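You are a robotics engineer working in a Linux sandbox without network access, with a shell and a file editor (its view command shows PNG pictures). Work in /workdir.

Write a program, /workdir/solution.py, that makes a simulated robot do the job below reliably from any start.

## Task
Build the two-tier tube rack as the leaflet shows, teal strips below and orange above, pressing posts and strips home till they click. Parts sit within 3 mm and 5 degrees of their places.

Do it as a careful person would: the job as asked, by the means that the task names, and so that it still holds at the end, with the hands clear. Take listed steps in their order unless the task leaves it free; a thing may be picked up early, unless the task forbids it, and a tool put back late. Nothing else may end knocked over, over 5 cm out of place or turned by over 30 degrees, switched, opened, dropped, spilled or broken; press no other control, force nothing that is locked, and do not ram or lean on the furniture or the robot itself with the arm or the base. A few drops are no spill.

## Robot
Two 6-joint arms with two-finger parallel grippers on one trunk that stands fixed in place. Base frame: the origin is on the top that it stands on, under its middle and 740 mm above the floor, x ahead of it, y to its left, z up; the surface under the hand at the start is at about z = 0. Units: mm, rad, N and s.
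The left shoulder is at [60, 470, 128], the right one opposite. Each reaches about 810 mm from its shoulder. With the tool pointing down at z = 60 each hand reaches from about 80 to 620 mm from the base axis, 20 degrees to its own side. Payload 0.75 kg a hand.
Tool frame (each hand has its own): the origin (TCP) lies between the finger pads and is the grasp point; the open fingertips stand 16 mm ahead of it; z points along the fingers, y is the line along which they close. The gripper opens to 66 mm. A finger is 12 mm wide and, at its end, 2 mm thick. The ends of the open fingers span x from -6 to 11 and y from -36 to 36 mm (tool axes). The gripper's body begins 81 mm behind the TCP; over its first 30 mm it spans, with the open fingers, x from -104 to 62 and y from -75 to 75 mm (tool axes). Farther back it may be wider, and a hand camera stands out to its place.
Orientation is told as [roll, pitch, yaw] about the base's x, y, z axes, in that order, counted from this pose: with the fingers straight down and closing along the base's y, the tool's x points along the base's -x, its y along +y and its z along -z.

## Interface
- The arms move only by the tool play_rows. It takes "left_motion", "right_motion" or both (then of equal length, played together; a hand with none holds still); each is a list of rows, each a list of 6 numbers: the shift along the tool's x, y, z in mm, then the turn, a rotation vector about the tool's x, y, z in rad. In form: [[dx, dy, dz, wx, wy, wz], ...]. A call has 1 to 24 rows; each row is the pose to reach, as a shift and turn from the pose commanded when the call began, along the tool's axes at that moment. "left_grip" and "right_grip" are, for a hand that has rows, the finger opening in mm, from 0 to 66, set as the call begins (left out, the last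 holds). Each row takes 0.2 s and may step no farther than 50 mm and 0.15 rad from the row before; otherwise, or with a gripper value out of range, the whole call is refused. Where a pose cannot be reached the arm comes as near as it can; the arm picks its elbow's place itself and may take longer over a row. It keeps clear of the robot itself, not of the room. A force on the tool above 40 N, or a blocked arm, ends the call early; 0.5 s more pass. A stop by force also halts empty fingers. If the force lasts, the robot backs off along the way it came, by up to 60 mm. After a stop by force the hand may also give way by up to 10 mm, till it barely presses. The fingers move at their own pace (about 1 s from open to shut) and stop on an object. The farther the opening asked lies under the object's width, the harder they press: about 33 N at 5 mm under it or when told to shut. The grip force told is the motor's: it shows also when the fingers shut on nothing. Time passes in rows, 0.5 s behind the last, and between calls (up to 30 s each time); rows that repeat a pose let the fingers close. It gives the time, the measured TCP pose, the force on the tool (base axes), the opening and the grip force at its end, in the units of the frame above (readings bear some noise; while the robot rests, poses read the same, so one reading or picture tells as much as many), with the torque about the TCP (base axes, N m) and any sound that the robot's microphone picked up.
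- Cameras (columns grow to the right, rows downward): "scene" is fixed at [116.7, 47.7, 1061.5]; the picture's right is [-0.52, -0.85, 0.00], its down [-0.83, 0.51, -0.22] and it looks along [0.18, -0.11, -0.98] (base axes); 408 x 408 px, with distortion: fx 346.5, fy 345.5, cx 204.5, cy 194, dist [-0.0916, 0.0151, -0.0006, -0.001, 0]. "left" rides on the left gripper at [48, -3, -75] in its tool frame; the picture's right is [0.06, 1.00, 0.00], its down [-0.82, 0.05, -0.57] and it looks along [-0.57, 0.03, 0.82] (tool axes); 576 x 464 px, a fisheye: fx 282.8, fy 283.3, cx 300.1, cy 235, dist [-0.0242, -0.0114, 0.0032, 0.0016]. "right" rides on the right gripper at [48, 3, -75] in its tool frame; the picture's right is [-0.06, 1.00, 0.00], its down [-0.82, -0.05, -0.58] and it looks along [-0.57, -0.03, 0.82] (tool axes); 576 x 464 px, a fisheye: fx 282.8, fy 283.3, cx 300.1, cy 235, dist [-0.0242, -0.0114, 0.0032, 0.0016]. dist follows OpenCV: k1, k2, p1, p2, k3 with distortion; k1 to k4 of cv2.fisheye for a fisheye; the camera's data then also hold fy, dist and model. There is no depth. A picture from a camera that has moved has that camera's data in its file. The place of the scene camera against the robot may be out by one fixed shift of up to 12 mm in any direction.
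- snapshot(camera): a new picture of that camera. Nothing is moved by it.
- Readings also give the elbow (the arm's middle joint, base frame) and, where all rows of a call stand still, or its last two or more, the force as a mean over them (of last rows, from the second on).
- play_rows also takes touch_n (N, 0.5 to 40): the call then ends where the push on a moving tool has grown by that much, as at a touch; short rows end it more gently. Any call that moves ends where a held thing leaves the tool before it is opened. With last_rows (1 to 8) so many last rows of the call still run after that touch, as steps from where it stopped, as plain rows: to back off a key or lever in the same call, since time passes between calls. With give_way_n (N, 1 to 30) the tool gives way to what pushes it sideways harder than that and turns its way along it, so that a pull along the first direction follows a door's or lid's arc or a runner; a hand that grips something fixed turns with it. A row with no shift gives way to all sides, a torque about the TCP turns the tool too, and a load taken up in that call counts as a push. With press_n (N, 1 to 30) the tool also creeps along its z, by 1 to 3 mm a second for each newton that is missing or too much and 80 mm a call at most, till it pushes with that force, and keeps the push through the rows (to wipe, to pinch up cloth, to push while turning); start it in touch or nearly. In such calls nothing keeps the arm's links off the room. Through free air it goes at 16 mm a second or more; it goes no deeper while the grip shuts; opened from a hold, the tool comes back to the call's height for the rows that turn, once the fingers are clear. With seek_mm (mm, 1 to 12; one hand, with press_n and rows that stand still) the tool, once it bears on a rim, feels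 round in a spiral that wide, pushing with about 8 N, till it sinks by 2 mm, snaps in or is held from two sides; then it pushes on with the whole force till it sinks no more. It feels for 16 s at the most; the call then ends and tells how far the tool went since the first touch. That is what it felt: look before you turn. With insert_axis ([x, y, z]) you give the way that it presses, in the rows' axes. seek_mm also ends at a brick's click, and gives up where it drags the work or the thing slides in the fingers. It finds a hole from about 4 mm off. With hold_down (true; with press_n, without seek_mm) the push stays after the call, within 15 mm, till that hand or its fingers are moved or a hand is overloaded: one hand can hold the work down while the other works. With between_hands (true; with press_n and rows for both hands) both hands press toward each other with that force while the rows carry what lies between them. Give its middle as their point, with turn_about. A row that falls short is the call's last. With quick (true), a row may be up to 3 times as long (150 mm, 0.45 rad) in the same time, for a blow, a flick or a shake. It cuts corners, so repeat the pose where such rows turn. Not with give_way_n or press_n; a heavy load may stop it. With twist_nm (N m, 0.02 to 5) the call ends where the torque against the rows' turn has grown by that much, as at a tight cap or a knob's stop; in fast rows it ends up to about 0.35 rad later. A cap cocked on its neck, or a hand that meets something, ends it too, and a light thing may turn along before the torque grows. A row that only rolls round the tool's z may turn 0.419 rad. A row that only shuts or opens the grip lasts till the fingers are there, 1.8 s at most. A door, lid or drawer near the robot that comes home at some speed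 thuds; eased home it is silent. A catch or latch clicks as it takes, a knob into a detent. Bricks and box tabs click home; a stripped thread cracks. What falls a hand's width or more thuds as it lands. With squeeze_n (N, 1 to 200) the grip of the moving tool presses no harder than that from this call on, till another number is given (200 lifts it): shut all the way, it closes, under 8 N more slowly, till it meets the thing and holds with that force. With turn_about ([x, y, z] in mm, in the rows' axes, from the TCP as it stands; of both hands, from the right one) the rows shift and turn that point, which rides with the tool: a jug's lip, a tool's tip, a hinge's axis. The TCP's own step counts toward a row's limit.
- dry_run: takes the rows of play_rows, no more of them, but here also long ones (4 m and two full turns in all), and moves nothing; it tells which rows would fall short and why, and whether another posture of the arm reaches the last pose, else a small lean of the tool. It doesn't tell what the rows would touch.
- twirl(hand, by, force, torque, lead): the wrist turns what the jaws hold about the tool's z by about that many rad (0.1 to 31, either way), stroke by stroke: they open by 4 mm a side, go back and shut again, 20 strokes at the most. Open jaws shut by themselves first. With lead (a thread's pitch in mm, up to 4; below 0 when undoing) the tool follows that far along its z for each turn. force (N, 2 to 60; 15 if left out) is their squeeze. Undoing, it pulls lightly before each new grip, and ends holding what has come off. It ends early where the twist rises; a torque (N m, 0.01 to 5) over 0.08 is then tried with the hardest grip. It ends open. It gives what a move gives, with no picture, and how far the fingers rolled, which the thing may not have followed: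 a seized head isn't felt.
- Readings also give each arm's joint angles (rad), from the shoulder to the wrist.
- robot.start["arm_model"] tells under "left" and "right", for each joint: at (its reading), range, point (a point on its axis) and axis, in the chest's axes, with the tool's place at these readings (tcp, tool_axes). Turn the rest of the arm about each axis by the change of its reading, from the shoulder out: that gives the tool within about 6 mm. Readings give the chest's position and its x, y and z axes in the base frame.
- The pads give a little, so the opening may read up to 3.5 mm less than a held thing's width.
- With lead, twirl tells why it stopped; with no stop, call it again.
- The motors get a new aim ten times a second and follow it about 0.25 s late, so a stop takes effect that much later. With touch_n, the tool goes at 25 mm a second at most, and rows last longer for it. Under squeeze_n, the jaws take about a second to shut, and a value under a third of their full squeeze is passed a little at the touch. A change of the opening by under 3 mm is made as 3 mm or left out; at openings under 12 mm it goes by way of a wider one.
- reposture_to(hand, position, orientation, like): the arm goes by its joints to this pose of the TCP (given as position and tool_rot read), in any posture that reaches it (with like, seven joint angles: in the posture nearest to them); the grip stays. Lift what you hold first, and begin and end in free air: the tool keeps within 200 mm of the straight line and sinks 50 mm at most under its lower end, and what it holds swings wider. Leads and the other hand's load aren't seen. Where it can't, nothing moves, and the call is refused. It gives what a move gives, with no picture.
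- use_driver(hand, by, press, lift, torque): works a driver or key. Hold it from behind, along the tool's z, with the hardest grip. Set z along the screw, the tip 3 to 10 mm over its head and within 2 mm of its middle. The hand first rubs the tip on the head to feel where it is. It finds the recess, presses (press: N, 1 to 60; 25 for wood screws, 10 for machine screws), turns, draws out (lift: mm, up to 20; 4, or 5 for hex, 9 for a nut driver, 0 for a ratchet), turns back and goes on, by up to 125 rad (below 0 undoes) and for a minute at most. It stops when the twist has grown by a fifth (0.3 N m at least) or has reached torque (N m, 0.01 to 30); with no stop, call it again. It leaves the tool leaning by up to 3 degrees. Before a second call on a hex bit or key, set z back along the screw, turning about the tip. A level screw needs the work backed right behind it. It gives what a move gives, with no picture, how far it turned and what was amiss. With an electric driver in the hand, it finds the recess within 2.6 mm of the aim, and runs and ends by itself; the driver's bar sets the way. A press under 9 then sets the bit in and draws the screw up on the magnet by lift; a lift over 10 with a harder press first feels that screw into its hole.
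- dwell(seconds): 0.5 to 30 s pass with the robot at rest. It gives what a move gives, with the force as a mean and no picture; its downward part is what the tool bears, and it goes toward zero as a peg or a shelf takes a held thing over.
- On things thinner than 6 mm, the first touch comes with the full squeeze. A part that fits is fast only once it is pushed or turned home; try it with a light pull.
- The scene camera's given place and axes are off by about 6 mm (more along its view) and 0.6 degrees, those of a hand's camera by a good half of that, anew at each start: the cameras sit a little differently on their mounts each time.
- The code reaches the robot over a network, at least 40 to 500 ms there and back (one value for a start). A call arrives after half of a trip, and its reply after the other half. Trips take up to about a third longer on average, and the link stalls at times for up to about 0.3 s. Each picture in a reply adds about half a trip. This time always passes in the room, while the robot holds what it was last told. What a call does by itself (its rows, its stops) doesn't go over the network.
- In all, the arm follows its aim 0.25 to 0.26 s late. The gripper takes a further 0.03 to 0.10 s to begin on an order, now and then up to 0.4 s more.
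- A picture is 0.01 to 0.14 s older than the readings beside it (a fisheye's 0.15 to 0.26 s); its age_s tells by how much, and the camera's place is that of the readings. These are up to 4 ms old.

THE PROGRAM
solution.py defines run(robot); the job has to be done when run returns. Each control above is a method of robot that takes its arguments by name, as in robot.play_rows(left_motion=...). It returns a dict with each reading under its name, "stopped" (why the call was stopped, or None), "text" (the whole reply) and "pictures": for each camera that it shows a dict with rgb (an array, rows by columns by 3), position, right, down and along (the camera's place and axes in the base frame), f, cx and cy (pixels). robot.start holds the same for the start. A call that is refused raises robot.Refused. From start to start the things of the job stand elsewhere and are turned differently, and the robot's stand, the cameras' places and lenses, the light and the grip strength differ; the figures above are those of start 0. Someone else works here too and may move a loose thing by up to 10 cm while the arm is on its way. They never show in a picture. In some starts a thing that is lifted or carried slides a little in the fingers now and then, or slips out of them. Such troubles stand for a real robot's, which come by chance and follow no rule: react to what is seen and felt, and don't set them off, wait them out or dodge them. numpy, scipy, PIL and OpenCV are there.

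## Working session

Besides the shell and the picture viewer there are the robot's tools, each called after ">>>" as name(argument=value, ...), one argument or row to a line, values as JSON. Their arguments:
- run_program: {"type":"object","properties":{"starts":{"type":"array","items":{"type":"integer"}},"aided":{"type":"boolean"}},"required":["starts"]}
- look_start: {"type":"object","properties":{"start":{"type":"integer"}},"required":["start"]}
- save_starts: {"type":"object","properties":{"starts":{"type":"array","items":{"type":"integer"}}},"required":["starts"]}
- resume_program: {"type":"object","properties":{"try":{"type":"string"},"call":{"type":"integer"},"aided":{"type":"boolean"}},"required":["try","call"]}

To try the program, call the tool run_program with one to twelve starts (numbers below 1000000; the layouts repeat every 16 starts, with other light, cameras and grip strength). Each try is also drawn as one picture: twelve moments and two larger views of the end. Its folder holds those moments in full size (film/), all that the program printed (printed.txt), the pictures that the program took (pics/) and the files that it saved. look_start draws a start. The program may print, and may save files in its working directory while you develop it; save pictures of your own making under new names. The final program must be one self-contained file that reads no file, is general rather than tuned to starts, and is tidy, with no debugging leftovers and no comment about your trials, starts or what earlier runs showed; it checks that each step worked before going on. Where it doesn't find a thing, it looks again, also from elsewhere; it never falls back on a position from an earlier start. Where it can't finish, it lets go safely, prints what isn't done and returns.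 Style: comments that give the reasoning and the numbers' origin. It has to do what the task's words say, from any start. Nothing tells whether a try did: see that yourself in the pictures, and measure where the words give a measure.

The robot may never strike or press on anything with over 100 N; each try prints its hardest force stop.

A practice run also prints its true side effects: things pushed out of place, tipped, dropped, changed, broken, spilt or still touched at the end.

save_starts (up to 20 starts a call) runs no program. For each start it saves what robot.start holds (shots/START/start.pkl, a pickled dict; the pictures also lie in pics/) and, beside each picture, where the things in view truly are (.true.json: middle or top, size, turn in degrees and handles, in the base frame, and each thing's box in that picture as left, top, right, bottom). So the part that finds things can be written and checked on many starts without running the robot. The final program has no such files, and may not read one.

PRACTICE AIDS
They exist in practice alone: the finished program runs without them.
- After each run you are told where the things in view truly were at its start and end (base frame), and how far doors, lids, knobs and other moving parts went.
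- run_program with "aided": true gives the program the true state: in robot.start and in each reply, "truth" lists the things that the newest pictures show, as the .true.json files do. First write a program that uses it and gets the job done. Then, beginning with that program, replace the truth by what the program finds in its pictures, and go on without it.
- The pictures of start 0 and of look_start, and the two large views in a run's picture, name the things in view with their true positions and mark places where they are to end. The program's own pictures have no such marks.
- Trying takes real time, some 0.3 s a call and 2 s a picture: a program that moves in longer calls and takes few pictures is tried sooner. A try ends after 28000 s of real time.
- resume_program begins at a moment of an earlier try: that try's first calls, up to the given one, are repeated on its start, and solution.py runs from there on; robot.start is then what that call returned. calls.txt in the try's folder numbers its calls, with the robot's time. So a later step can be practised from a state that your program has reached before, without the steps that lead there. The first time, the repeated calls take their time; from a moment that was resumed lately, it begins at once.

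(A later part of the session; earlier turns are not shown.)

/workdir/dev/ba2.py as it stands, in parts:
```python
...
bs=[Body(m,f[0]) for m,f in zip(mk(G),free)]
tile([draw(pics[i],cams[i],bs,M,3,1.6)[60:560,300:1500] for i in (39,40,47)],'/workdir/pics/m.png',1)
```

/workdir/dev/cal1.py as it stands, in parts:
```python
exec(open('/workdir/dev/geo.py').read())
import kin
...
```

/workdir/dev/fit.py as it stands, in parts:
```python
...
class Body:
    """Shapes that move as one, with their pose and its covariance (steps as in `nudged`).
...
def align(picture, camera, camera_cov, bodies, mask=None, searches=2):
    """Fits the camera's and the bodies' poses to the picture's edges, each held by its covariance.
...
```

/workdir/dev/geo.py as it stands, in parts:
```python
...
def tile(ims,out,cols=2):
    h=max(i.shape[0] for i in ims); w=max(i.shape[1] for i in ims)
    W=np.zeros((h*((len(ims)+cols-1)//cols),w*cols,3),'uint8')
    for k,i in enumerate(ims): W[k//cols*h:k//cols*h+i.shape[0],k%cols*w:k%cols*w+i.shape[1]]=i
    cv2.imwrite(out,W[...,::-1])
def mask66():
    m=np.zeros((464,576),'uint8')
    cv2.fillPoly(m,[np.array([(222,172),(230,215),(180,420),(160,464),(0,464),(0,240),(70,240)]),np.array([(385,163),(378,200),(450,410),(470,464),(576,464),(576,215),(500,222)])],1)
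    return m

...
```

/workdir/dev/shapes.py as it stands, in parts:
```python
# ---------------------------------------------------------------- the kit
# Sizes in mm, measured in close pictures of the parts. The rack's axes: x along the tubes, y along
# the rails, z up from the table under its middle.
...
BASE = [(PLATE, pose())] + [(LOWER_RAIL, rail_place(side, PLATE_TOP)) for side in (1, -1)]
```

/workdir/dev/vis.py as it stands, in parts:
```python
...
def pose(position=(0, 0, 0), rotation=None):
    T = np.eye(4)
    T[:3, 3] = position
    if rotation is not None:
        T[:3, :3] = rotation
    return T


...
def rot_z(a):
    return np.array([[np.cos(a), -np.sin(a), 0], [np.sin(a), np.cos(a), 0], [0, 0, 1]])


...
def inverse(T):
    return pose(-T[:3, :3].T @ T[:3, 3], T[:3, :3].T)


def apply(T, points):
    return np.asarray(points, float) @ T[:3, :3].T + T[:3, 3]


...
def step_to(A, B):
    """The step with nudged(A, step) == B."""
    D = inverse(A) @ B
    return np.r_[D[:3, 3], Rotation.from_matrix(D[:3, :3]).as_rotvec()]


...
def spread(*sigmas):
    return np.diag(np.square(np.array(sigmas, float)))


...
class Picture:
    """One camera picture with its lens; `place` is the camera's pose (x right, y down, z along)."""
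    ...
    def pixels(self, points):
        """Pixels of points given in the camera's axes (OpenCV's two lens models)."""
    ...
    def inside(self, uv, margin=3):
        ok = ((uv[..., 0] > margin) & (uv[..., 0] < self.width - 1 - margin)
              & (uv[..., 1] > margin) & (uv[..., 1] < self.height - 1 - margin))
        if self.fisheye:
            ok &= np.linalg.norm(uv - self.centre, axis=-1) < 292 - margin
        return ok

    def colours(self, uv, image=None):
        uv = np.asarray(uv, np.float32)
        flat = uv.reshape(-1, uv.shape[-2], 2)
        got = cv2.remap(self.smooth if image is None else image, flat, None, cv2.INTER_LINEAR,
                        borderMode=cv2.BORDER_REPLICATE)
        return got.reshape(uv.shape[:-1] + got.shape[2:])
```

```bash
cd /workdir
cat > dev/ortho.py <<'E'
exec(open('/workdir/dev/geo.py').read())
import sys
ims=[]
for s in map(int,sys.argv[1:]):
    d=pickle.load(open(f'/workdir/shots/{s}/start.pkl','rb')); p=Picture(d['pictures']['scene'])
    k=0.55; xs=np.arange(900,-100,-1/k); ys=np.arange(750,-800,-1/k)
    P=np.stack(np.broadcast_arrays(xs[:,None],ys[None],0.),-1)
    uv=p.pixels(apply(inverse(p.place),P)); im=p.colours(uv,p.rgb)*p.inside(uv,0)[...,None]
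    im=(np.clip(im/255*1.2,0,1)**0.8*255).astype('uint8')
    for x in range(0,900,100):
        for y in range(-700,800,100): cv2.drawMarker(im,(int((750-y)*k),int((900-x)*k)),(255,255,0) if x%500 or y%500 else (255,0,0),cv2.MARKER_CROSS,6)
    cv2.putText(im,str(s),(5,20),0,0.7,(255,255,0),2); ims.append(im)
tile(ims,'/workdir/pics/m.png',2)
E
python3 dev/ortho.py 0 3 6 11 13 15
cat > dev/cal2.py <<'E'
exec(open('/workdir/dev/geo.py').read())
import json
M=mask66()
for s in range(16):
    d=pickle.load(open(f'/workdir/shots/{s}/start.pkl','rb')); t=json.load(open(f'/workdir/shots/{s}/pics/000_scene.true.json'))['things'][0]
    B=pose((*t['centre'][:2],0),rot_z(np.radians(t['yaw']))); out=''
    for side in ('left','right'):
        p=Picture(d['pictures'][side]); b=Body(BASE,B)
        c,C=align(p,p.place,spread(7,7,7,.035,.035,.035),[b],M,3); st=step_to(p.place,c)
        out+=' | %3d %.2f %s %s'%(b.seen,b.support,st[:3].round(0),np.degrees(st[3:]).round(1))
    print(s,out)
E
python3 dev/cal2.py
```

```text
0  | 375 0.83 [ 1. -4. -4.] [ 0.1  1.6 -2. ] | 266 0.86 [  2. -10.  -5.] [-2.4  1.3  0.2]
1  | 399 0.84 [-1.  1. -1.] [ 0.5 -0.4 -3. ] | 199 0.82 [-3.  1.  1.] [ 0.  -2.4 -2.2]
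2  | 331 0.85 [7. 7. 2.] [2.2 1.9 1. ] | 261 0.84 [-2. -2. -5.] [ 0.9  0.6 -0.6]
3  | 161 0.89 [ 3. -5. -7.] [-1.7 -0.7 -4.1] | 120 0.80 [-2.  1.  7.] [-1.8 -3.  -0.8]
4  | 314 0.78 [-11.   2.   3.] [-1.3  2.  -5.8] | 302 0.87 [-0.  1.  5.] [ 1.1 -0.7  0.1]
5  | 417 0.86 [ 0.  2. -2.] [-0.2 -0.4  3.2] | 355 0.85 [1. 2. 1.] [ 0.6 -2.9  2.1]
6  | 340 0.81 [-0. -2. -3.] [ 0.9  2.3 -3.6] | 408 0.90 [4. 1. 1.] [ 0.2 -0.4  7.1]
7  | 334 0.79 [ 3. -4. -3.] [-0.4 -3.1  2.6] | 328 0.86 [11.  2.  0.] [-2.4 -2.4 -1.4]
8  |  99 0.86 [ 0.  1. -3.] [-0.6 -1.9 -2. ] | 398 0.78 [-3.  3. -7.] [ 1.8  1.5 -1.4]
9  | 392 0.86 [2. 9. 1.] [0.2 2.4 1.8] | 246 0.71 [-2. -2. -1.] [-2.3  0.2 -2.5]
10  | 243 0.76 [-2. -1.  2.] [ 0.4 -1.6  0.1] | 432 0.66 [4. 1. 1.] [-0.   0.4  0.8]
11  | 299 0.84 [ 1.  4. -6.] [ 2.3 -0.9 -1.4] | 412 0.71 [-1.  6.  9.] [-2.9 -2.1 -4.4]
12  | 411 0.80 [-3. -6. -4.] [-3.   1.5  1.1] | 270 0.87 [  4.  -4. -13.] [-0.6  2.9  1.5]
13  | 366 0.83 [ 2. 10. -4.] [ 1.9  3.3 -2.8] | 184 0.88 [-3. -3. -2.] [-1.3  2.5 -2.4]
14  | 413 0.85 [-5. -0. -6.] [ 0.2  1.4 -3. ] | 344 0.82 [ 3. -2.  6.] [-0.9 -2.4 -0. ]
15  |  61 0.89 [ 2. -1.  0.] [0.2 0.7 0.4] | 391 0.82 [ 2.  4. -8.] [0.9 1.  3. ]
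```

View /workdir/pics/m.png

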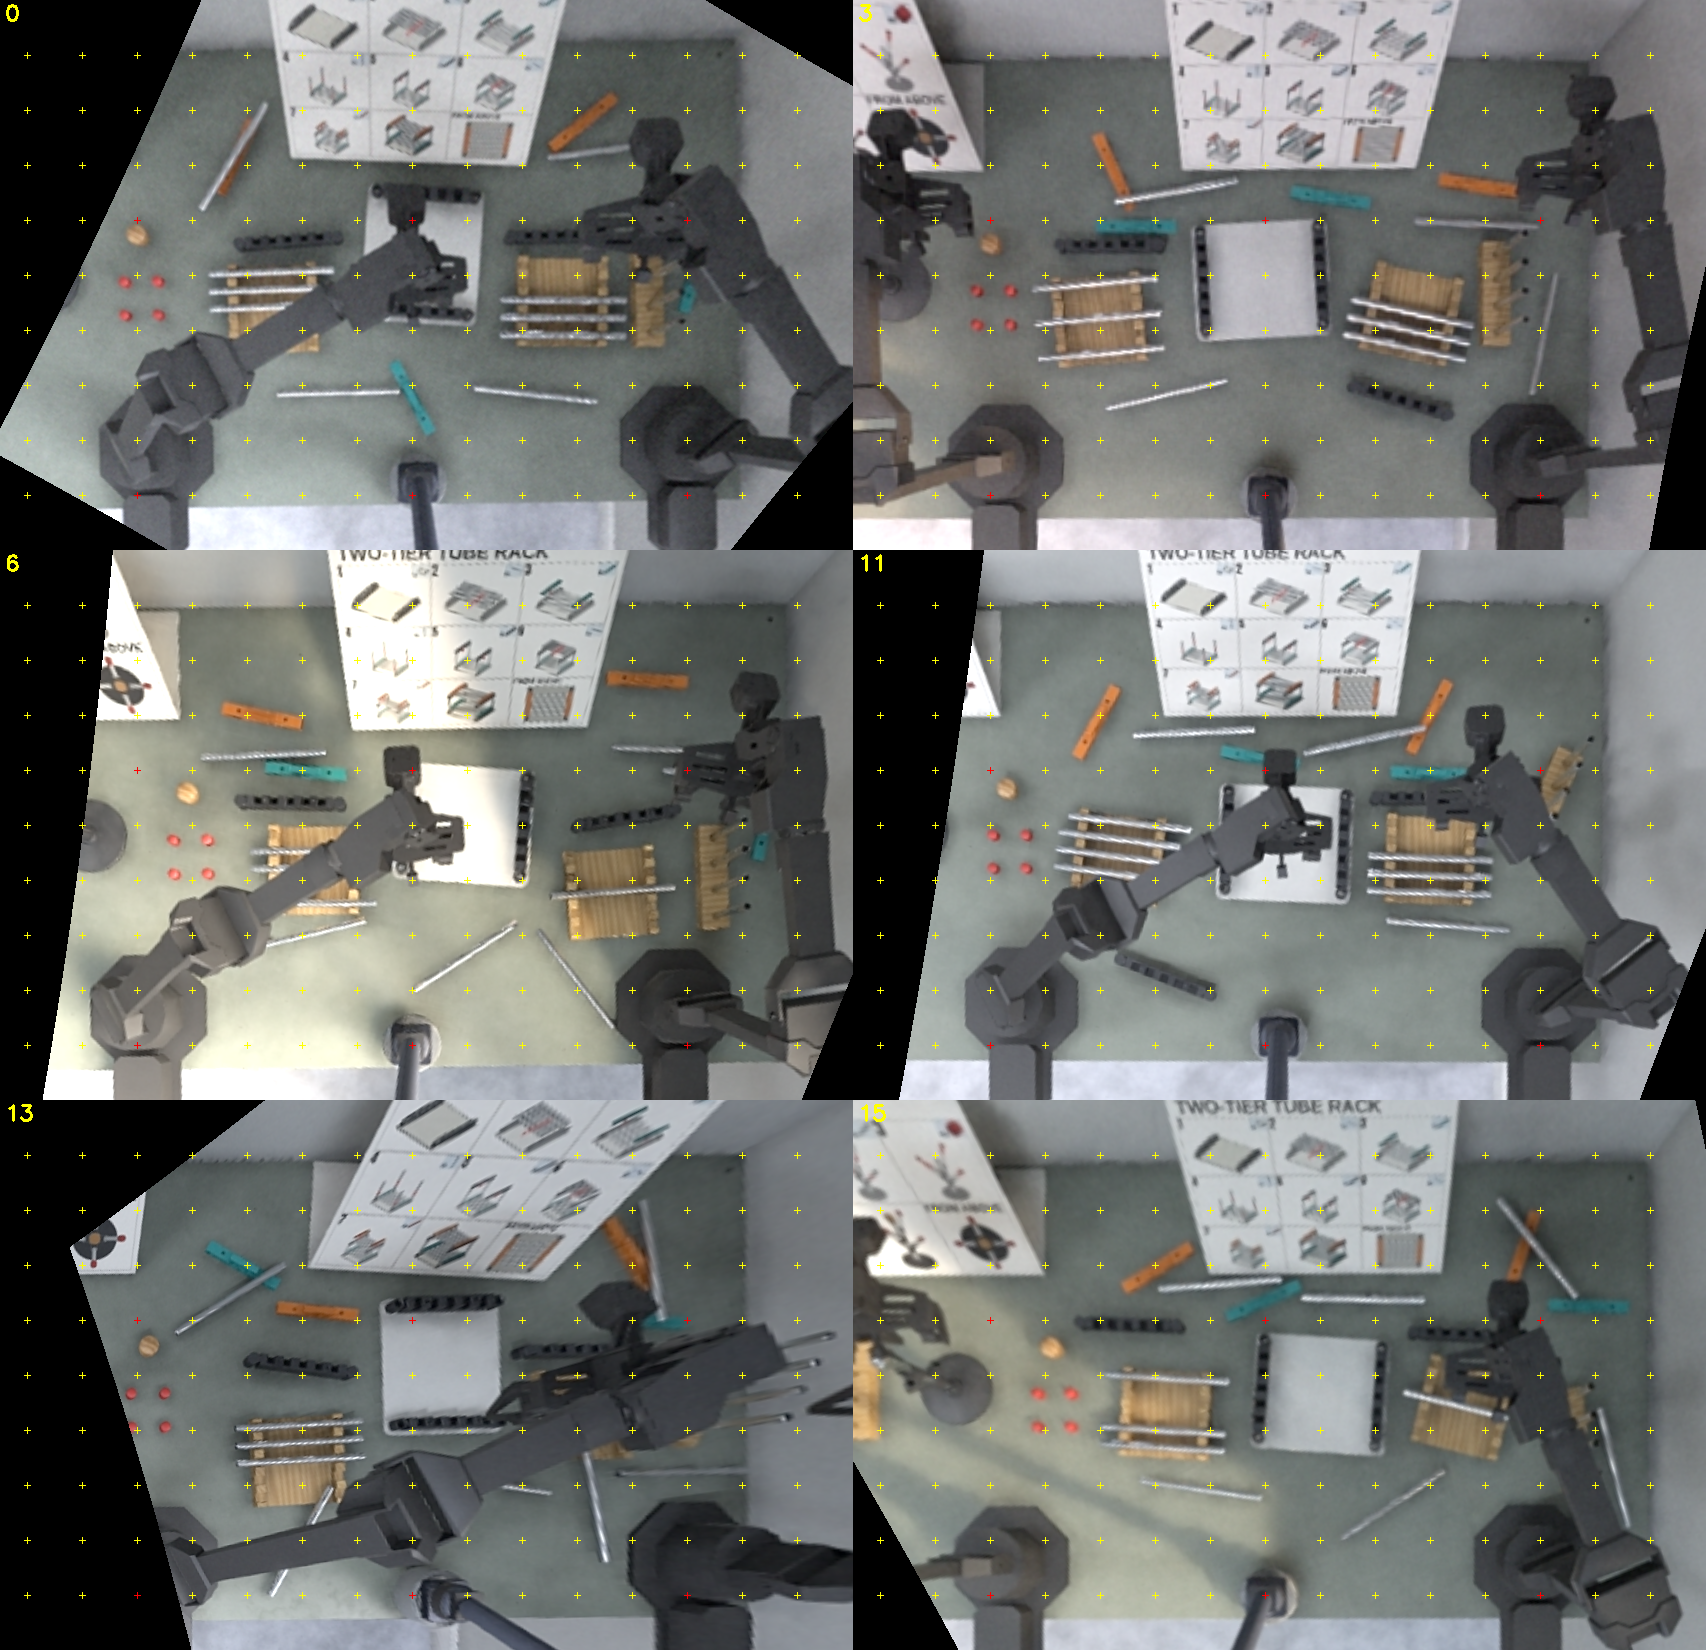

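```bash
cd /workdir; ls; ls dev; wc -l dev/*.py
```

```text
dev
pics
runs
shots
solution.py
start0
an1.py
ba0.py
ba1.py
ba2.py
ba3.py
basic.py
cal1.py
cal2.py
cams0.pkl
cams1.pkl
cams2.pkl
cams3.pkl
fing26.pkl
fit.py
geo.py
geo10.pkl
kin.py
mont.py
ortho.py
shapes.py
vis.py
    7 dev/an1.py
   13 dev/ba0.py
   44 dev/ba1.py
   18 dev/ba2.py
   19 dev/ba3.py
   47 dev/basic.py
   42 dev/cal1.py
   11 dev/cal2.py
  274 dev/fit.py
   70 dev/geo.py
   23 dev/kin.py
   16 dev/mont.py
   13 dev/ortho.py
   94 dev/shapes.py
  105 dev/vis.py
  796 total
```

```bash
cd /workdir; cat dev/vis.py dev/fit.py dev/shapes.py
```

```text
import cv2
import numpy as np
from scipy.spatial.transform import Rotation


# ---------------------------------------------------------------- poses

def pose(position=(0, 0, 0), rotation=None):
    T = np.eye(4)
    T[:3, 3] = position
    if rotation is not None:
        T[:3, :3] = rotation
    return T


def rot_x(a):
    return np.array([[1, 0, 0], [0, np.cos(a), -np.sin(a)], [0, np.sin(a), np.cos(a)]])


def rot_y(a):
    return np.array([[np.cos(a), 0, np.sin(a)], [0, 1, 0], [-np.sin(a), 0, np.cos(a)]])


def rot_z(a):
    return np.array([[np.cos(a), -np.sin(a), 0], [np.sin(a), np.cos(a), 0], [0, 0, 1]])


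def rot_vec(w):
    return cv2.Rodrigues(np.asarray(w, float))[0]


def inverse(T):
    return pose(-T[:3, :3].T @ T[:3, 3], T[:3, :3].T)


def apply(T, points):
    return np.asarray(points, float) @ T[:3, :3].T + T[:3, 3]


def nudged(T, step):
    """T shifted by step[:3] and turned by step[3:], both along its own axes."""
    return T @ pose(step[:3], rot_vec(step[3:]))


def step_to(A, B):
    """The step with nudged(A, step) == B."""
    D = inverse(A) @ B
    return np.r_[D[:3, 3], Rotation.from_matrix(D[:3, :3]).as_rotvec()]


def unit(v):
    v = np.asarray(v, float)
    return v / np.maximum(np.linalg.norm(v, axis=-1, keepdims=True), 1e-9)


def spread(*sigmas):
    return np.diag(np.square(np.array(sigmas, float)))


# ---------------------------------------------------------------- pictures

class Picture:
    """One camera picture with its lens; `place` is the camera's pose (x right, y down, z along)."""

    def __init__(self, data):
        self.rgb = np.asarray(data["rgb"], np.float32)
        self.smooth = cv2.GaussianBlur(self.rgb, (0, 0), 0.6)
        self.height, self.width = self.rgb.shape[:2]
        self.focal = np.array([data["f"], data.get("fy", data["f"])])
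        self.centre = np.array([data["cx"], data["cy"]])
        self.dist = np.asarray(data["dist"], float)
        self.fisheye = data["model"] == "fisheye"
        u, _, vt = np.linalg.svd(np.column_stack([data["right"], data["down"], data["along"]]))
        self.place = pose(data["position"], u @ vt)

    def pixels(self, points):
        """Pixels of points given in the camera's axes (OpenCV's two lens models)."""
        x, y, z = points[..., 0], points[..., 1], points[..., 2]
        k = self.dist
        if self.fisheye:
            r = np.maximum(np.hypot(x, y), 1e-9)
            t = np.minimum(np.arctan2(r, z), 1.5)
            t2 = t * t
            s = t * (1 + t2 * (k[0] + t2 * (k[1] + t2 * (k[2] + t2 * k[3])))) / r
            return np.stack([x * s, y * s], -1) * self.focal + self.centre
        z = np.maximum(z, 1.0)
        x, y = x / z, y / z
        r2 = np.minimum(x * x + y * y, 2.0)
        s = 1 + r2 * (k[0] + r2 * (k[1] + r2 * k[4]))
        return np.stack([x * s + 2 * k[2] * x * y + k[3] * (r2 + 2 * x * x),
                         y * s + 2 * k[3] * x * y + k[2] * (r2 + 2 * y * y)], -1) * self.focal + self.centre

    def inside(self, uv, margin=3):
        ok = ((uv[..., 0] > margin) & (uv[..., 0] < self.width - 1 - margin)
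              & (uv[..., 1] > margin) & (uv[..., 1] < self.height - 1 - margin))
        if self.fisheye:
            ok &= np.linalg.norm(uv - self.centre, axis=-1) < 292 - margin
        return ok

    def colours(self, uv, image=None):
        uv = np.asarray(uv, np.float32)
        flat = uv.reshape(-1, uv.shape[-2], 2)
        got = cv2.remap(self.smooth if image is None else image, flat, None, cv2.INTER_LINEAR,
                        borderMode=cv2.BORDER_REPLICATE)
        return got.reshape(uv.shape[:-1] + got.shape[2:])


# ---------------------------------------------------------------- shapes

WHITE, BLACK, STEEL, TEAL, ORANGE, FINGER, NOTHING = range(7)
OUTLINE, RECESS, CREASE = range(3)   # an edge shows against what lies behind / a dark recess / its own side face


class Shape:
    """A part as boxes and upright cylinders (to tell what hides what), and as points on its edges."""

    def __init__(self, material):
        self.material = material
        self.boxes = np.zeros((0, 2, 3))
        self.cylinders = np.zeros((0, 5))    # x, y, radius, bottom, top
        self.flanks = np.zeros((0, 4))       # x, y, radius, z of points on a cylinder's outline
        self.edges = np.zeros((0, 13))       # point, tangent, into the main face, into the other face, kind

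    def box(self, low, high):
        self.boxes = np.r_[self.boxes, [[np.minimum(low, high), np.maximum(low, high)]]]

    def cylinder(self, x, y, radius, bottom, top, points=0):
        self.cylinders = np.r_[self.cylinders, [[x, y, radius, bottom, top]]]
        for z in bottom + (top - bottom) * (np.arange(points) + 0.5) / max(points, 1):
            self.flanks = np.r_[self.flanks, [[x, y, radius, z]]]

    def _add(self, *columns):
        n = len(columns[0])
        self.edges = np.r_[self.edges, np.column_stack(
            [np.broadcast_to(c, (n, 3)) for c in columns[:4]] + [np.full(n, columns[4])])]

    def line(self, a, b, main, other, points, kind=OUTLINE):
        a, b = np.array(a, float), np.array(b, float)
        self._add(a + np.outer((np.arange(points) + 0.5) / points, b - a), unit(b - a), main, other, kind)

    def arc(self, middle, radius, main, other, points, kind=OUTLINE, span=(0, 2 * np.pi)):
        """Like line, on a level circle; the faces' directions are given as (outward, upward)."""
        a = span[0] + (span[1] - span[0]) * (np.arange(points) + 0.5) / points
        out = np.column_stack([np.cos(a), np.sin(a), 0 * a])
        up = np.array([0, 0, 1.0])
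        self._add(middle + radius * out, np.cross(up, out), main[0] * out + main[1] * up,
                  other[0] * out + other[1] * up, kind)

    def edges_from(self, eye):
        """The edge points, with those of the cylinders' outlines as they are seen from `eye`."""
        if not len(self.flanks):
            return self.edges
        x, y, r, z = np.tile(self.flanks, (2, 1)).T
        side = np.repeat([1, -1], len(self.flanks))
        a = np.arctan2(eye[1] - y, eye[0] - x) + side * np.arccos(
            np.minimum(r / np.hypot(eye[0] - x, eye[1] - y), 1))
        out = np.column_stack([np.cos(a), np.sin(a), 0 * a])
        points = np.column_stack([x, y, z]) + r[:, None] * out
        return np.r_[self.edges, np.column_stack([points, np.tile([0, 0, 1], (len(a), 1)), -out, -out, 0 * a])]

    def hits(self, eye, rays, shrink=0.2):
        """How far along each ray (in ray lengths) the part begins; it is shrunk so as not to hide its own edges."""
        rays = np.where(np.abs(rays) < 1e-9, 1e-9, rays)
        first = np.full(len(rays), np.inf)
        if len(self.boxes):
            a = (self.boxes[:, 0] + shrink - eye) / rays[:, None]
            b = (self.boxes[:, 1] - shrink - eye) / rays[:, None]
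            enter, leave = np.minimum(a, b).max(2), np.maximum(a, b).min(2)
            first = np.where((enter < leave) & (enter > 0), enter, np.inf).min(1)
        if len(self.cylinders):
            x, y, r, bottom, top = self.cylinders.T
            dx, dy, dz = rays.T[:, :, None]
            square = dx * dx + dy * dy
            mid = ((x - eye[0]) * dx + (y - eye[1]) * dy) / square
            half = mid * mid - ((x - eye[0]) ** 2 + (y - eye[1]) ** 2 - (r - shrink) ** 2) / square
            root = np.sqrt(np.maximum(half, 0))
            a, b = (bottom + shrink - eye[2]) / dz, (top - shrink - eye[2]) / dz
            enter = np.maximum(mid - root, np.minimum(a, b))
            leave = np.minimum(mid + root, np.maximum(a, b))
            first = np.minimum(first, np.where((half > 0) & (enter < leave) & (enter > 0), enter, np.inf).min(1))
        return first


X, Y, Z = np.eye(3)


# ---------------------------------------------------------------- fitting shapes to a picture

class Body:
    """Shapes that move as one, with their pose and its covariance (steps as in `nudged`).

    A body that is `carried` has its pose in the camera's axes. One with no covariance stays where it
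    is, and one that is not `traced` only hides others.
    """

    def __init__(self, pieces, place, cov=None, carried=False, traced=True):
        self.pieces, self.place, self.cov = pieces, place, cov
        self.carried, self.traced = carried, traced
        self.seen, self.support = 0, 0.0


GREY = np.full(3, 1 / 3)
HUE = {TEAL: np.array([-1.0, 0.5, 0.5]), ORANGE: np.array([1.0, -0.3, -0.7])}


def contrast(material, behind, kind, folded):
    """The colour step expected from an edge's far side to its main face: (usable, direction or 0 for any)."""
    step = np.zeros((len(kind), 3))
    alike = behind == material
    if material == STEEL:
        return ~folded, step
    if material in HUE:
        step[:] = np.where(alike[:, None], GREY, HUE[material])
        return ~alike | (kind != OUTLINE), step
    if material == WHITE:
        step[:] = GREY
        return behind != STEEL, step
    if material == FINGER:
        step[:] = -GREY
        return behind != BLACK, step
    step[:] = np.where(alike[:, None], GREY, -GREY)
    for hue in HUE:
        step[behind == hue] = -HUE[hue]
    return np.where(alike, kind == RECESS, behind != STEEL), step


def visible_edges(picture, camera, bodies, mask=None):
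    """The edge points that the camera should see: where, across which direction, and how they move."""
    to_camera = inverse(camera)
    frames = [b.place if b.carried else to_camera @ b.place for b in bodies]
    solids = [(shape, frames[i] @ local) for i, b in enumerate(bodies) for shape, local in b.pieces]
    owners = [i for i, b in enumerate(bodies) for _ in b.pieces]
    rows = []
    for k, (shape, T) in enumerate(solids):
        if bodies[owners[k]].traced:
            e = shape.edges_from(inverse(T)[:3, 3])
            turned = (e[:, :12].reshape(-1, 4, 3) @ T[:3, :3].T).reshape(-1, 12)
            turned[:, :3] += T[:3, 3]
            rows.append(np.column_stack([turned, e[:, 12], np.full(len(e), k), np.arange(len(e))]))
    e = np.concatenate(rows)
    uv = picture.pixels(e[:, :3])
    keep = picture.inside(uv) & (e[:, 2] > 15)
    material = np.array([shape.material for shape, _ in solids])
    if mask is not None:
        at = np.clip(uv, 0, [picture.width - 1, picture.height - 1]).astype(int)
        keep &= (mask[at[:, 1], at[:, 0]] == 0) | (material[e[:, 13].astype(int)] == FINGER)
    e, uv = e[keep], uv[keep]
    points, piece = e[:, :3], e[:, 13].astype(int)

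    depth = np.array([shape.hits(inverse(T)[:3, 3], points @ T[:3, :3]) for shape, T in solids])
    behind = np.where(np.isfinite(depth.min(0)), material[depth.argmin(0)], NOTHING)
    lens = np.stack([picture.pixels(points + 0.1 * axis) - uv for axis in np.eye(3)], -1) / 0.1
    along = np.einsum("nij,nj->ni", lens, e[:, 3:6])
    across = unit(along[:, ::-1] * [1, -1])
    slope = np.einsum("ni,nij->nj", across, lens)
    sign = np.where((slope * e[:, 6:9]).sum(1) < 0, -1.0, 1.0)[:, None]
    across, slope = across * sign, slope * sign
    folded = (slope * e[:, 9:12]).sum(1) < 0
    # An edge seen end on has no direction in the picture.
    keep = (depth.min(0) > 0.9995) & (np.linalg.norm(along, axis=1) > 0.3 * np.linalg.norm(slope, axis=1))
    # A face's direction vector may carry its width; the edges of a sliver cannot be told apart.
    for face, shown in ((e[:, 6:9], True), (e[:, 9:12], folded)):
        keep &= ~(shown & (np.linalg.norm(face, axis=1) > 1.5) & (np.abs((slope * face).sum(1)) < 3.5))
    step = np.zeros((len(e), 3))
    for m in set(material[piece]):
        mine = material[piece] == m
        usable, step[mine] = contrast(m, behind[mine], e[mine, 12], folded[mine])
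        keep[mine] &= usable
    owner = np.array(owners)[piece]

    moves = np.zeros((len(e), 1 + len(bodies), 6))
    for i, body in enumerate(bodies):
        mine = owner == i
        g = slope[mine] @ frames[i][:3, :3]
        moves[mine, 1 + i] = np.c_[g, np.cross(apply(inverse(frames[i]), points[mine]), g)]
        if not body.carried:
            moves[mine, 0] = -np.c_[slope[mine], np.cross(points[mine], slope[mine])]
    found = dict(uv=uv, across=across, step=step, owner=owner, moves=moves, slope=slope, piece=piece,
                 index=e[:, 14].astype(int), points=points, behind=behind)
    return {name: value[keep] for name, value in found.items()}


def edge_strength(picture, edges, reach):
    """For each edge point, the expected kind of contrast at whole pixels up to `reach` across it."""
    s = np.arange(-reach - 1, reach + 2)
    line = edges["uv"][:, None] + s[None, :, None] * edges["across"][:, None]
    along = edges["across"][:, None, ::-1] * [1, -1]
    colour = sum(picture.colours(line + t * along) for t in (-1.3, 0, 1.3)) / 3
    change = (colour[:, 2:] - colour[:, :-2]) / 2
    strength = np.maximum(np.einsum("nsc,nc->ns", change, edges["step"]), 0)
    free = ~edges["step"].any(1)
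    strength[free] = np.sqrt((change[free] ** 2).mean(2))
    return strength * picture.inside(line[:, 1:-1], 0)


def edge_peaks(strength):
    """Peaks of each profile: a weight of 0 to 1 at its pixel, and its exact offset."""
    left, mid, right = strength[:, :-2], strength[:, 1:-1], strength[:, 2:]
    peak = (mid > left) & (mid >= right)
    offset = np.arange(mid.shape[1]) - mid.shape[1] // 2 + peak * 0.5 * (right - left) / np.maximum(
        2 * mid - left - right, 1e-6)
    # Grain gives slopes of about 1 grey level a pixel; 4 is a clear edge. Weak peaks beside strong ones count less.
    nearby = cv2.dilate(mid.astype(np.float32), np.ones((1, 9), np.uint8))
    return peak * mid ** 2 / (mid ** 2 + 3.0 ** 2) * np.sqrt(mid / np.maximum(nearby, 1e-6)), offset


def best_step(moves, weight, offset, start, rng):
    """The step, in units of the prior, that lays most edge points on peaks; tried from many random ones."""
    n, size = moves.shape
    reach = weight.shape[1] // 2
    grid = np.arange(-reach, reach + 0.01, 0.5)
    steps = np.r_[np.zeros((1, size)), rng.normal(size=(150, size)) * rng.uniform(0.2, 1.3, (150, 1)) - start]
    rows = np.arange(n) * len(grid)
    for blur, kept in ((3.0, 60), (1.8, 16), (1.0, 1)):
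        if blur > reach / 2.5 and kept > 1:
            continue
        near = np.exp(-0.5 * ((grid - np.arange(-reach, reach + 1)[:, None]) / blur) ** 2)
        mass = weight @ near
        pull = ((weight * offset) @ near - mass * grid) / (mass + 0.3)
        gain = np.log(1 + np.minimum(mass, 1) / 0.3)
        worth = 0.35 / blur ** 2
        solve = np.linalg.inv(0.5 * worth * moves.T @ moves + np.eye(size))
        for _ in range(7):
            at = np.clip(np.rint((steps @ moves.T + reach) * 2), 0, len(grid) - 1).astype(int) + rows
            steps = steps + (worth * pull.ravel()[at] @ moves - steps - start) @ solve
        shift = steps @ moves.T
        at = np.clip(np.rint((shift + reach) * 2), 0, len(grid) - 1).astype(int) + rows
        score = 0.35 * (gain.ravel()[at] * (np.abs(shift) < reach)).sum(1) - 0.5 * ((steps + start) ** 2).sum(1)
        steps = steps[np.argsort(-score)[:kept]]
    return steps[0]


def nearest_peaks(weight, offset, shift, blur):
    """For each edge point the best peak near `shift`: its offset, and how far it is to be trusted."""
    close = weight / (1 + ((offset - shift[:, None]) / blur) ** 2) ** 2
    best = close.argmax(1)
    rows = np.arange(len(best))
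    return offset[rows, best], close[rows, best]


def align(picture, camera, camera_cov, bodies, mask=None, searches=2):
    """Fits the camera's and the bodies' poses to the picture's edges, each held by its covariance.

    The bodies are changed in place. Returns the camera's pose and the covariance of all steps, the
    camera's first.
    """
    covs = [camera_cov] + [np.zeros((6, 6)) if b.cov is None else b.cov for b in bodies]
    root = np.zeros((6 * len(covs), 6 * len(covs)))
    for i, cov in enumerate(covs):
        values, vectors = np.linalg.eigh(cov)
        root[6 * i:6 * i + 6, 6 * i:6 * i + 6] = vectors * np.sqrt(np.maximum(values, 0))
    root = root[:, np.abs(root).sum(0) > 0]
    priors = [camera] + [b.place for b in bodies]
    state, rng = np.zeros(root.shape[1]), np.random.default_rng(0)
    normal = np.eye(len(state))
    for turn in range(searches + 2):
        edges = visible_edges(picture, camera, bodies, mask)
        if len(edges["uv"]) < 8:
            for body in bodies:
                body.seen, body.support = 0, 0.0
            break
        moves = edges["moves"].reshape(len(edges["uv"]), -1) @ root
        doubt = np.percentile(np.linalg.norm(moves, axis=1), 80)
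        reach = int(np.clip(2.5 * doubt / (1 + turn), 5, 45)) if turn < searches else 5
        weight, offset = edge_peaks(edge_strength(picture, edges, reach))
        step = best_step(moves, weight, offset, state, rng) if turn < searches else np.zeros(len(state))
        for blur in (1.5, 1.2, 1.0, 1.0):
            target, trust = nearest_peaks(weight, offset, moves @ step, blur)
            # Neighbouring points err alike, so each counts as if it were good to 1 pixel only.
            normal = moves.T @ (trust[:, None] * moves) + np.eye(len(state))
            step = np.linalg.solve(normal, moves.T @ (trust * target) - state)
        state = state + step
        poses = [nudged(T, s) for T, s in zip(priors, (root @ state).reshape(-1, 6))]
        camera = poses[0]
        for i, body in enumerate(bodies):
            mine = edges["owner"] == i
            body.place, body.seen = poses[1 + i], int(mine.sum())
            body.support = float((trust[mine] > 0.25).mean()) if mine.any() else 0.0
    return camera, root @ np.linalg.solve(normal, root.T)


# ---------------------------------------------------------------- the kit
# Sizes in mm, measured in close pictures of the parts. The rack's axes: x along the tubes, y along
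# the rails, z up from the table under its middle.

PLATE_TOP = 6.0
RAIL_X = 105.0          # the rails' middle lines
RAIL_TOP = 24.5         # above a rail's foot
POCKET_FLOOR = 11.3
POCKET_PITCH = 28.0
POST_Y = 87.0
PIN_Y = 42.0
TUBE_LENGTH, POST_LENGTH, TUBE_RADIUS = 220.0, 130.0, 6.0


def plate_shape():
    s, a, b, r, z = Shape(WHITE), 122.0, 104.0, 12.7, PLATE_TOP
    s.box((-a, r - b, 0), (a, b - r, z))
    s.box((r - a, -b, 0), (a - r, b, z))
    for k in (1, -1):
        s.line((k * a, r - b, z), (k * a, b - r, z), -k * X, -3 * Z, 30)
        s.line((r - a, k * b, z), (a - r, k * b, z), -k * Y, -3 * Z, 40)
    for i, (u, v) in enumerate([(1, 1), (-1, 1), (-1, -1), (1, -1)]):
        s.arc((u * (a - r), v * (b - r), z), r, (-1, 0), (0, -3), 4, span=(i * np.pi / 2, (i + 1) * np.pi / 2))
    return s


def rail_shape(upper):
    """A rail with its back wall towards +x. An upper one stands on its bosses, whose sockets face down."""
    s, side, wall, end, top, floor = Shape(BLACK), 9.93, 5.93, 75.6, RAIL_TOP, POCKET_FLOOR
    foot, boss_top = (1.5, 24.6) if upper else (0.0, 20.0)
    s.box((-side, -end, foot), (side, end, floor))
    s.box((wall, -end, foot), (side, end, top))
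    ys = np.r_[-end, np.add.outer(np.arange(-2, 3) * POCKET_PITCH, [-6.57, 6.57]).ravel(), end]
    for a, b in ys.reshape(-1, 2):
        s.box((-side, a, foot), (side, b, top))
        s.line((-side, a + 1, top), (-side, b - 1, top), X, -Z, 3)
    for a, b in ys[1:-1].reshape(-1, 2):
        s.line((-side, a + 1, floor), (-side, b - 1, floor), X, -Z, 3)
        s.line((wall, a + 1, top), (wall, b - 1, top), X, -Z, 3, RECESS)
        for y, k in ((a, -1), (b, 1)):
            s.line((1 - side, y, top), (wall - 1, y, top), k * Y, -Z, 3, RECESS)
            s.line((-side, y, floor + 1), (-side, y, top - 1), k * Y, X, 2, RECESS)
    s.line((side, -end, top), (side, end, top), -X, -Z, 26)
    for k in (1, -1):
        s.line((k * side, -end, foot), (k * side, end, foot), Z, -k * X, 26)
        s.line((-side, k * end, top), (side, k * end, top), -k * Y, -Z, 5)
        for x in (side, -side):
            s.line((x, k * end, 3), (x, k * end, top - 2), -k * Y, -np.sign(x) * X, 3)
        s.cylinder(0, k * POST_Y, 10.05, 0, boss_top, 5)
        s.arc((0, k * POST_Y, boss_top), 10.05, (-1, 0), (0, -1), 18)
        s.arc((0, k * POST_Y, 0), 10.05, (0, 1), (-1, 0), 18)
        if not upper:
            s.arc((0, k * POST_Y, boss_top), 7.4, (1, 0), (0, -1), 10, RECESS)
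        s.cylinder(0, k * PIN_Y, 2.6, top - 1, 32.0, 2)
    return s


def strip_shape(hue):
    """A strip along y, with the rib that serves as its handle."""
    s = Shape(hue)
    for a, b, low, top, n in ((9.95, 72.0, 1.5, 8.1, 26), (5.6, 27.8, 7.0, 13.7, 10)):
        s.box((-a, -b, low), (a, b, top))
        for k in (1, -1):
            s.line((k * a, -b, top), (k * a, b, top), -k * X, -Z, n, CREASE)
            s.line((1 - a, k * b, top), (a - 1, k * b, top), -k * Y, -Z, int(a * 0.8), CREASE)
    for k in (1, -1):
        s.line((k * 9.95, -72, 1.5), (k * 9.95, 72, 1.5), 6.6 * Z, -k * X, 13)
        s.line((-9, k * 72, 1.5), (9, k * 72, 1.5), 6.6 * Z, -k * Y, 4)
        s.arc((0, k * PIN_Y, 8.1), 3.0, (1, 0), (0, -1), 10, RECESS)
    return s


def rod_shape(length):
    """A tube or post along z, about its middle."""
    s = Shape(STEEL)
    s.cylinder(0, 0, TUBE_RADIUS, -length / 2, length / 2, int(length / 5))
    for k in (1, -1):
        s.arc((0, 0, k * length / 2), TUBE_RADIUS, (0, -k), (-1, 0), 16)
    return s


PLATE, LOWER_RAIL, UPPER_RAIL = plate_shape(), rail_shape(False), rail_shape(True)
STRIPS = {hue: strip_shape(hue) for hue in HUE}
TUBE, POST = rod_shape(TUBE_LENGTH), rod_shape(POST_LENGTH)


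def rail_place(side, height):
    """A rail on the rack's side +1 or -1, its pockets facing inward."""
    return pose((side * RAIL_X, 0, height), rot_z(0 if side > 0 else np.pi))


BASE = [(PLATE, pose())] + [(LOWER_RAIL, rail_place(side, PLATE_TOP)) for side in (1, -1)]
```

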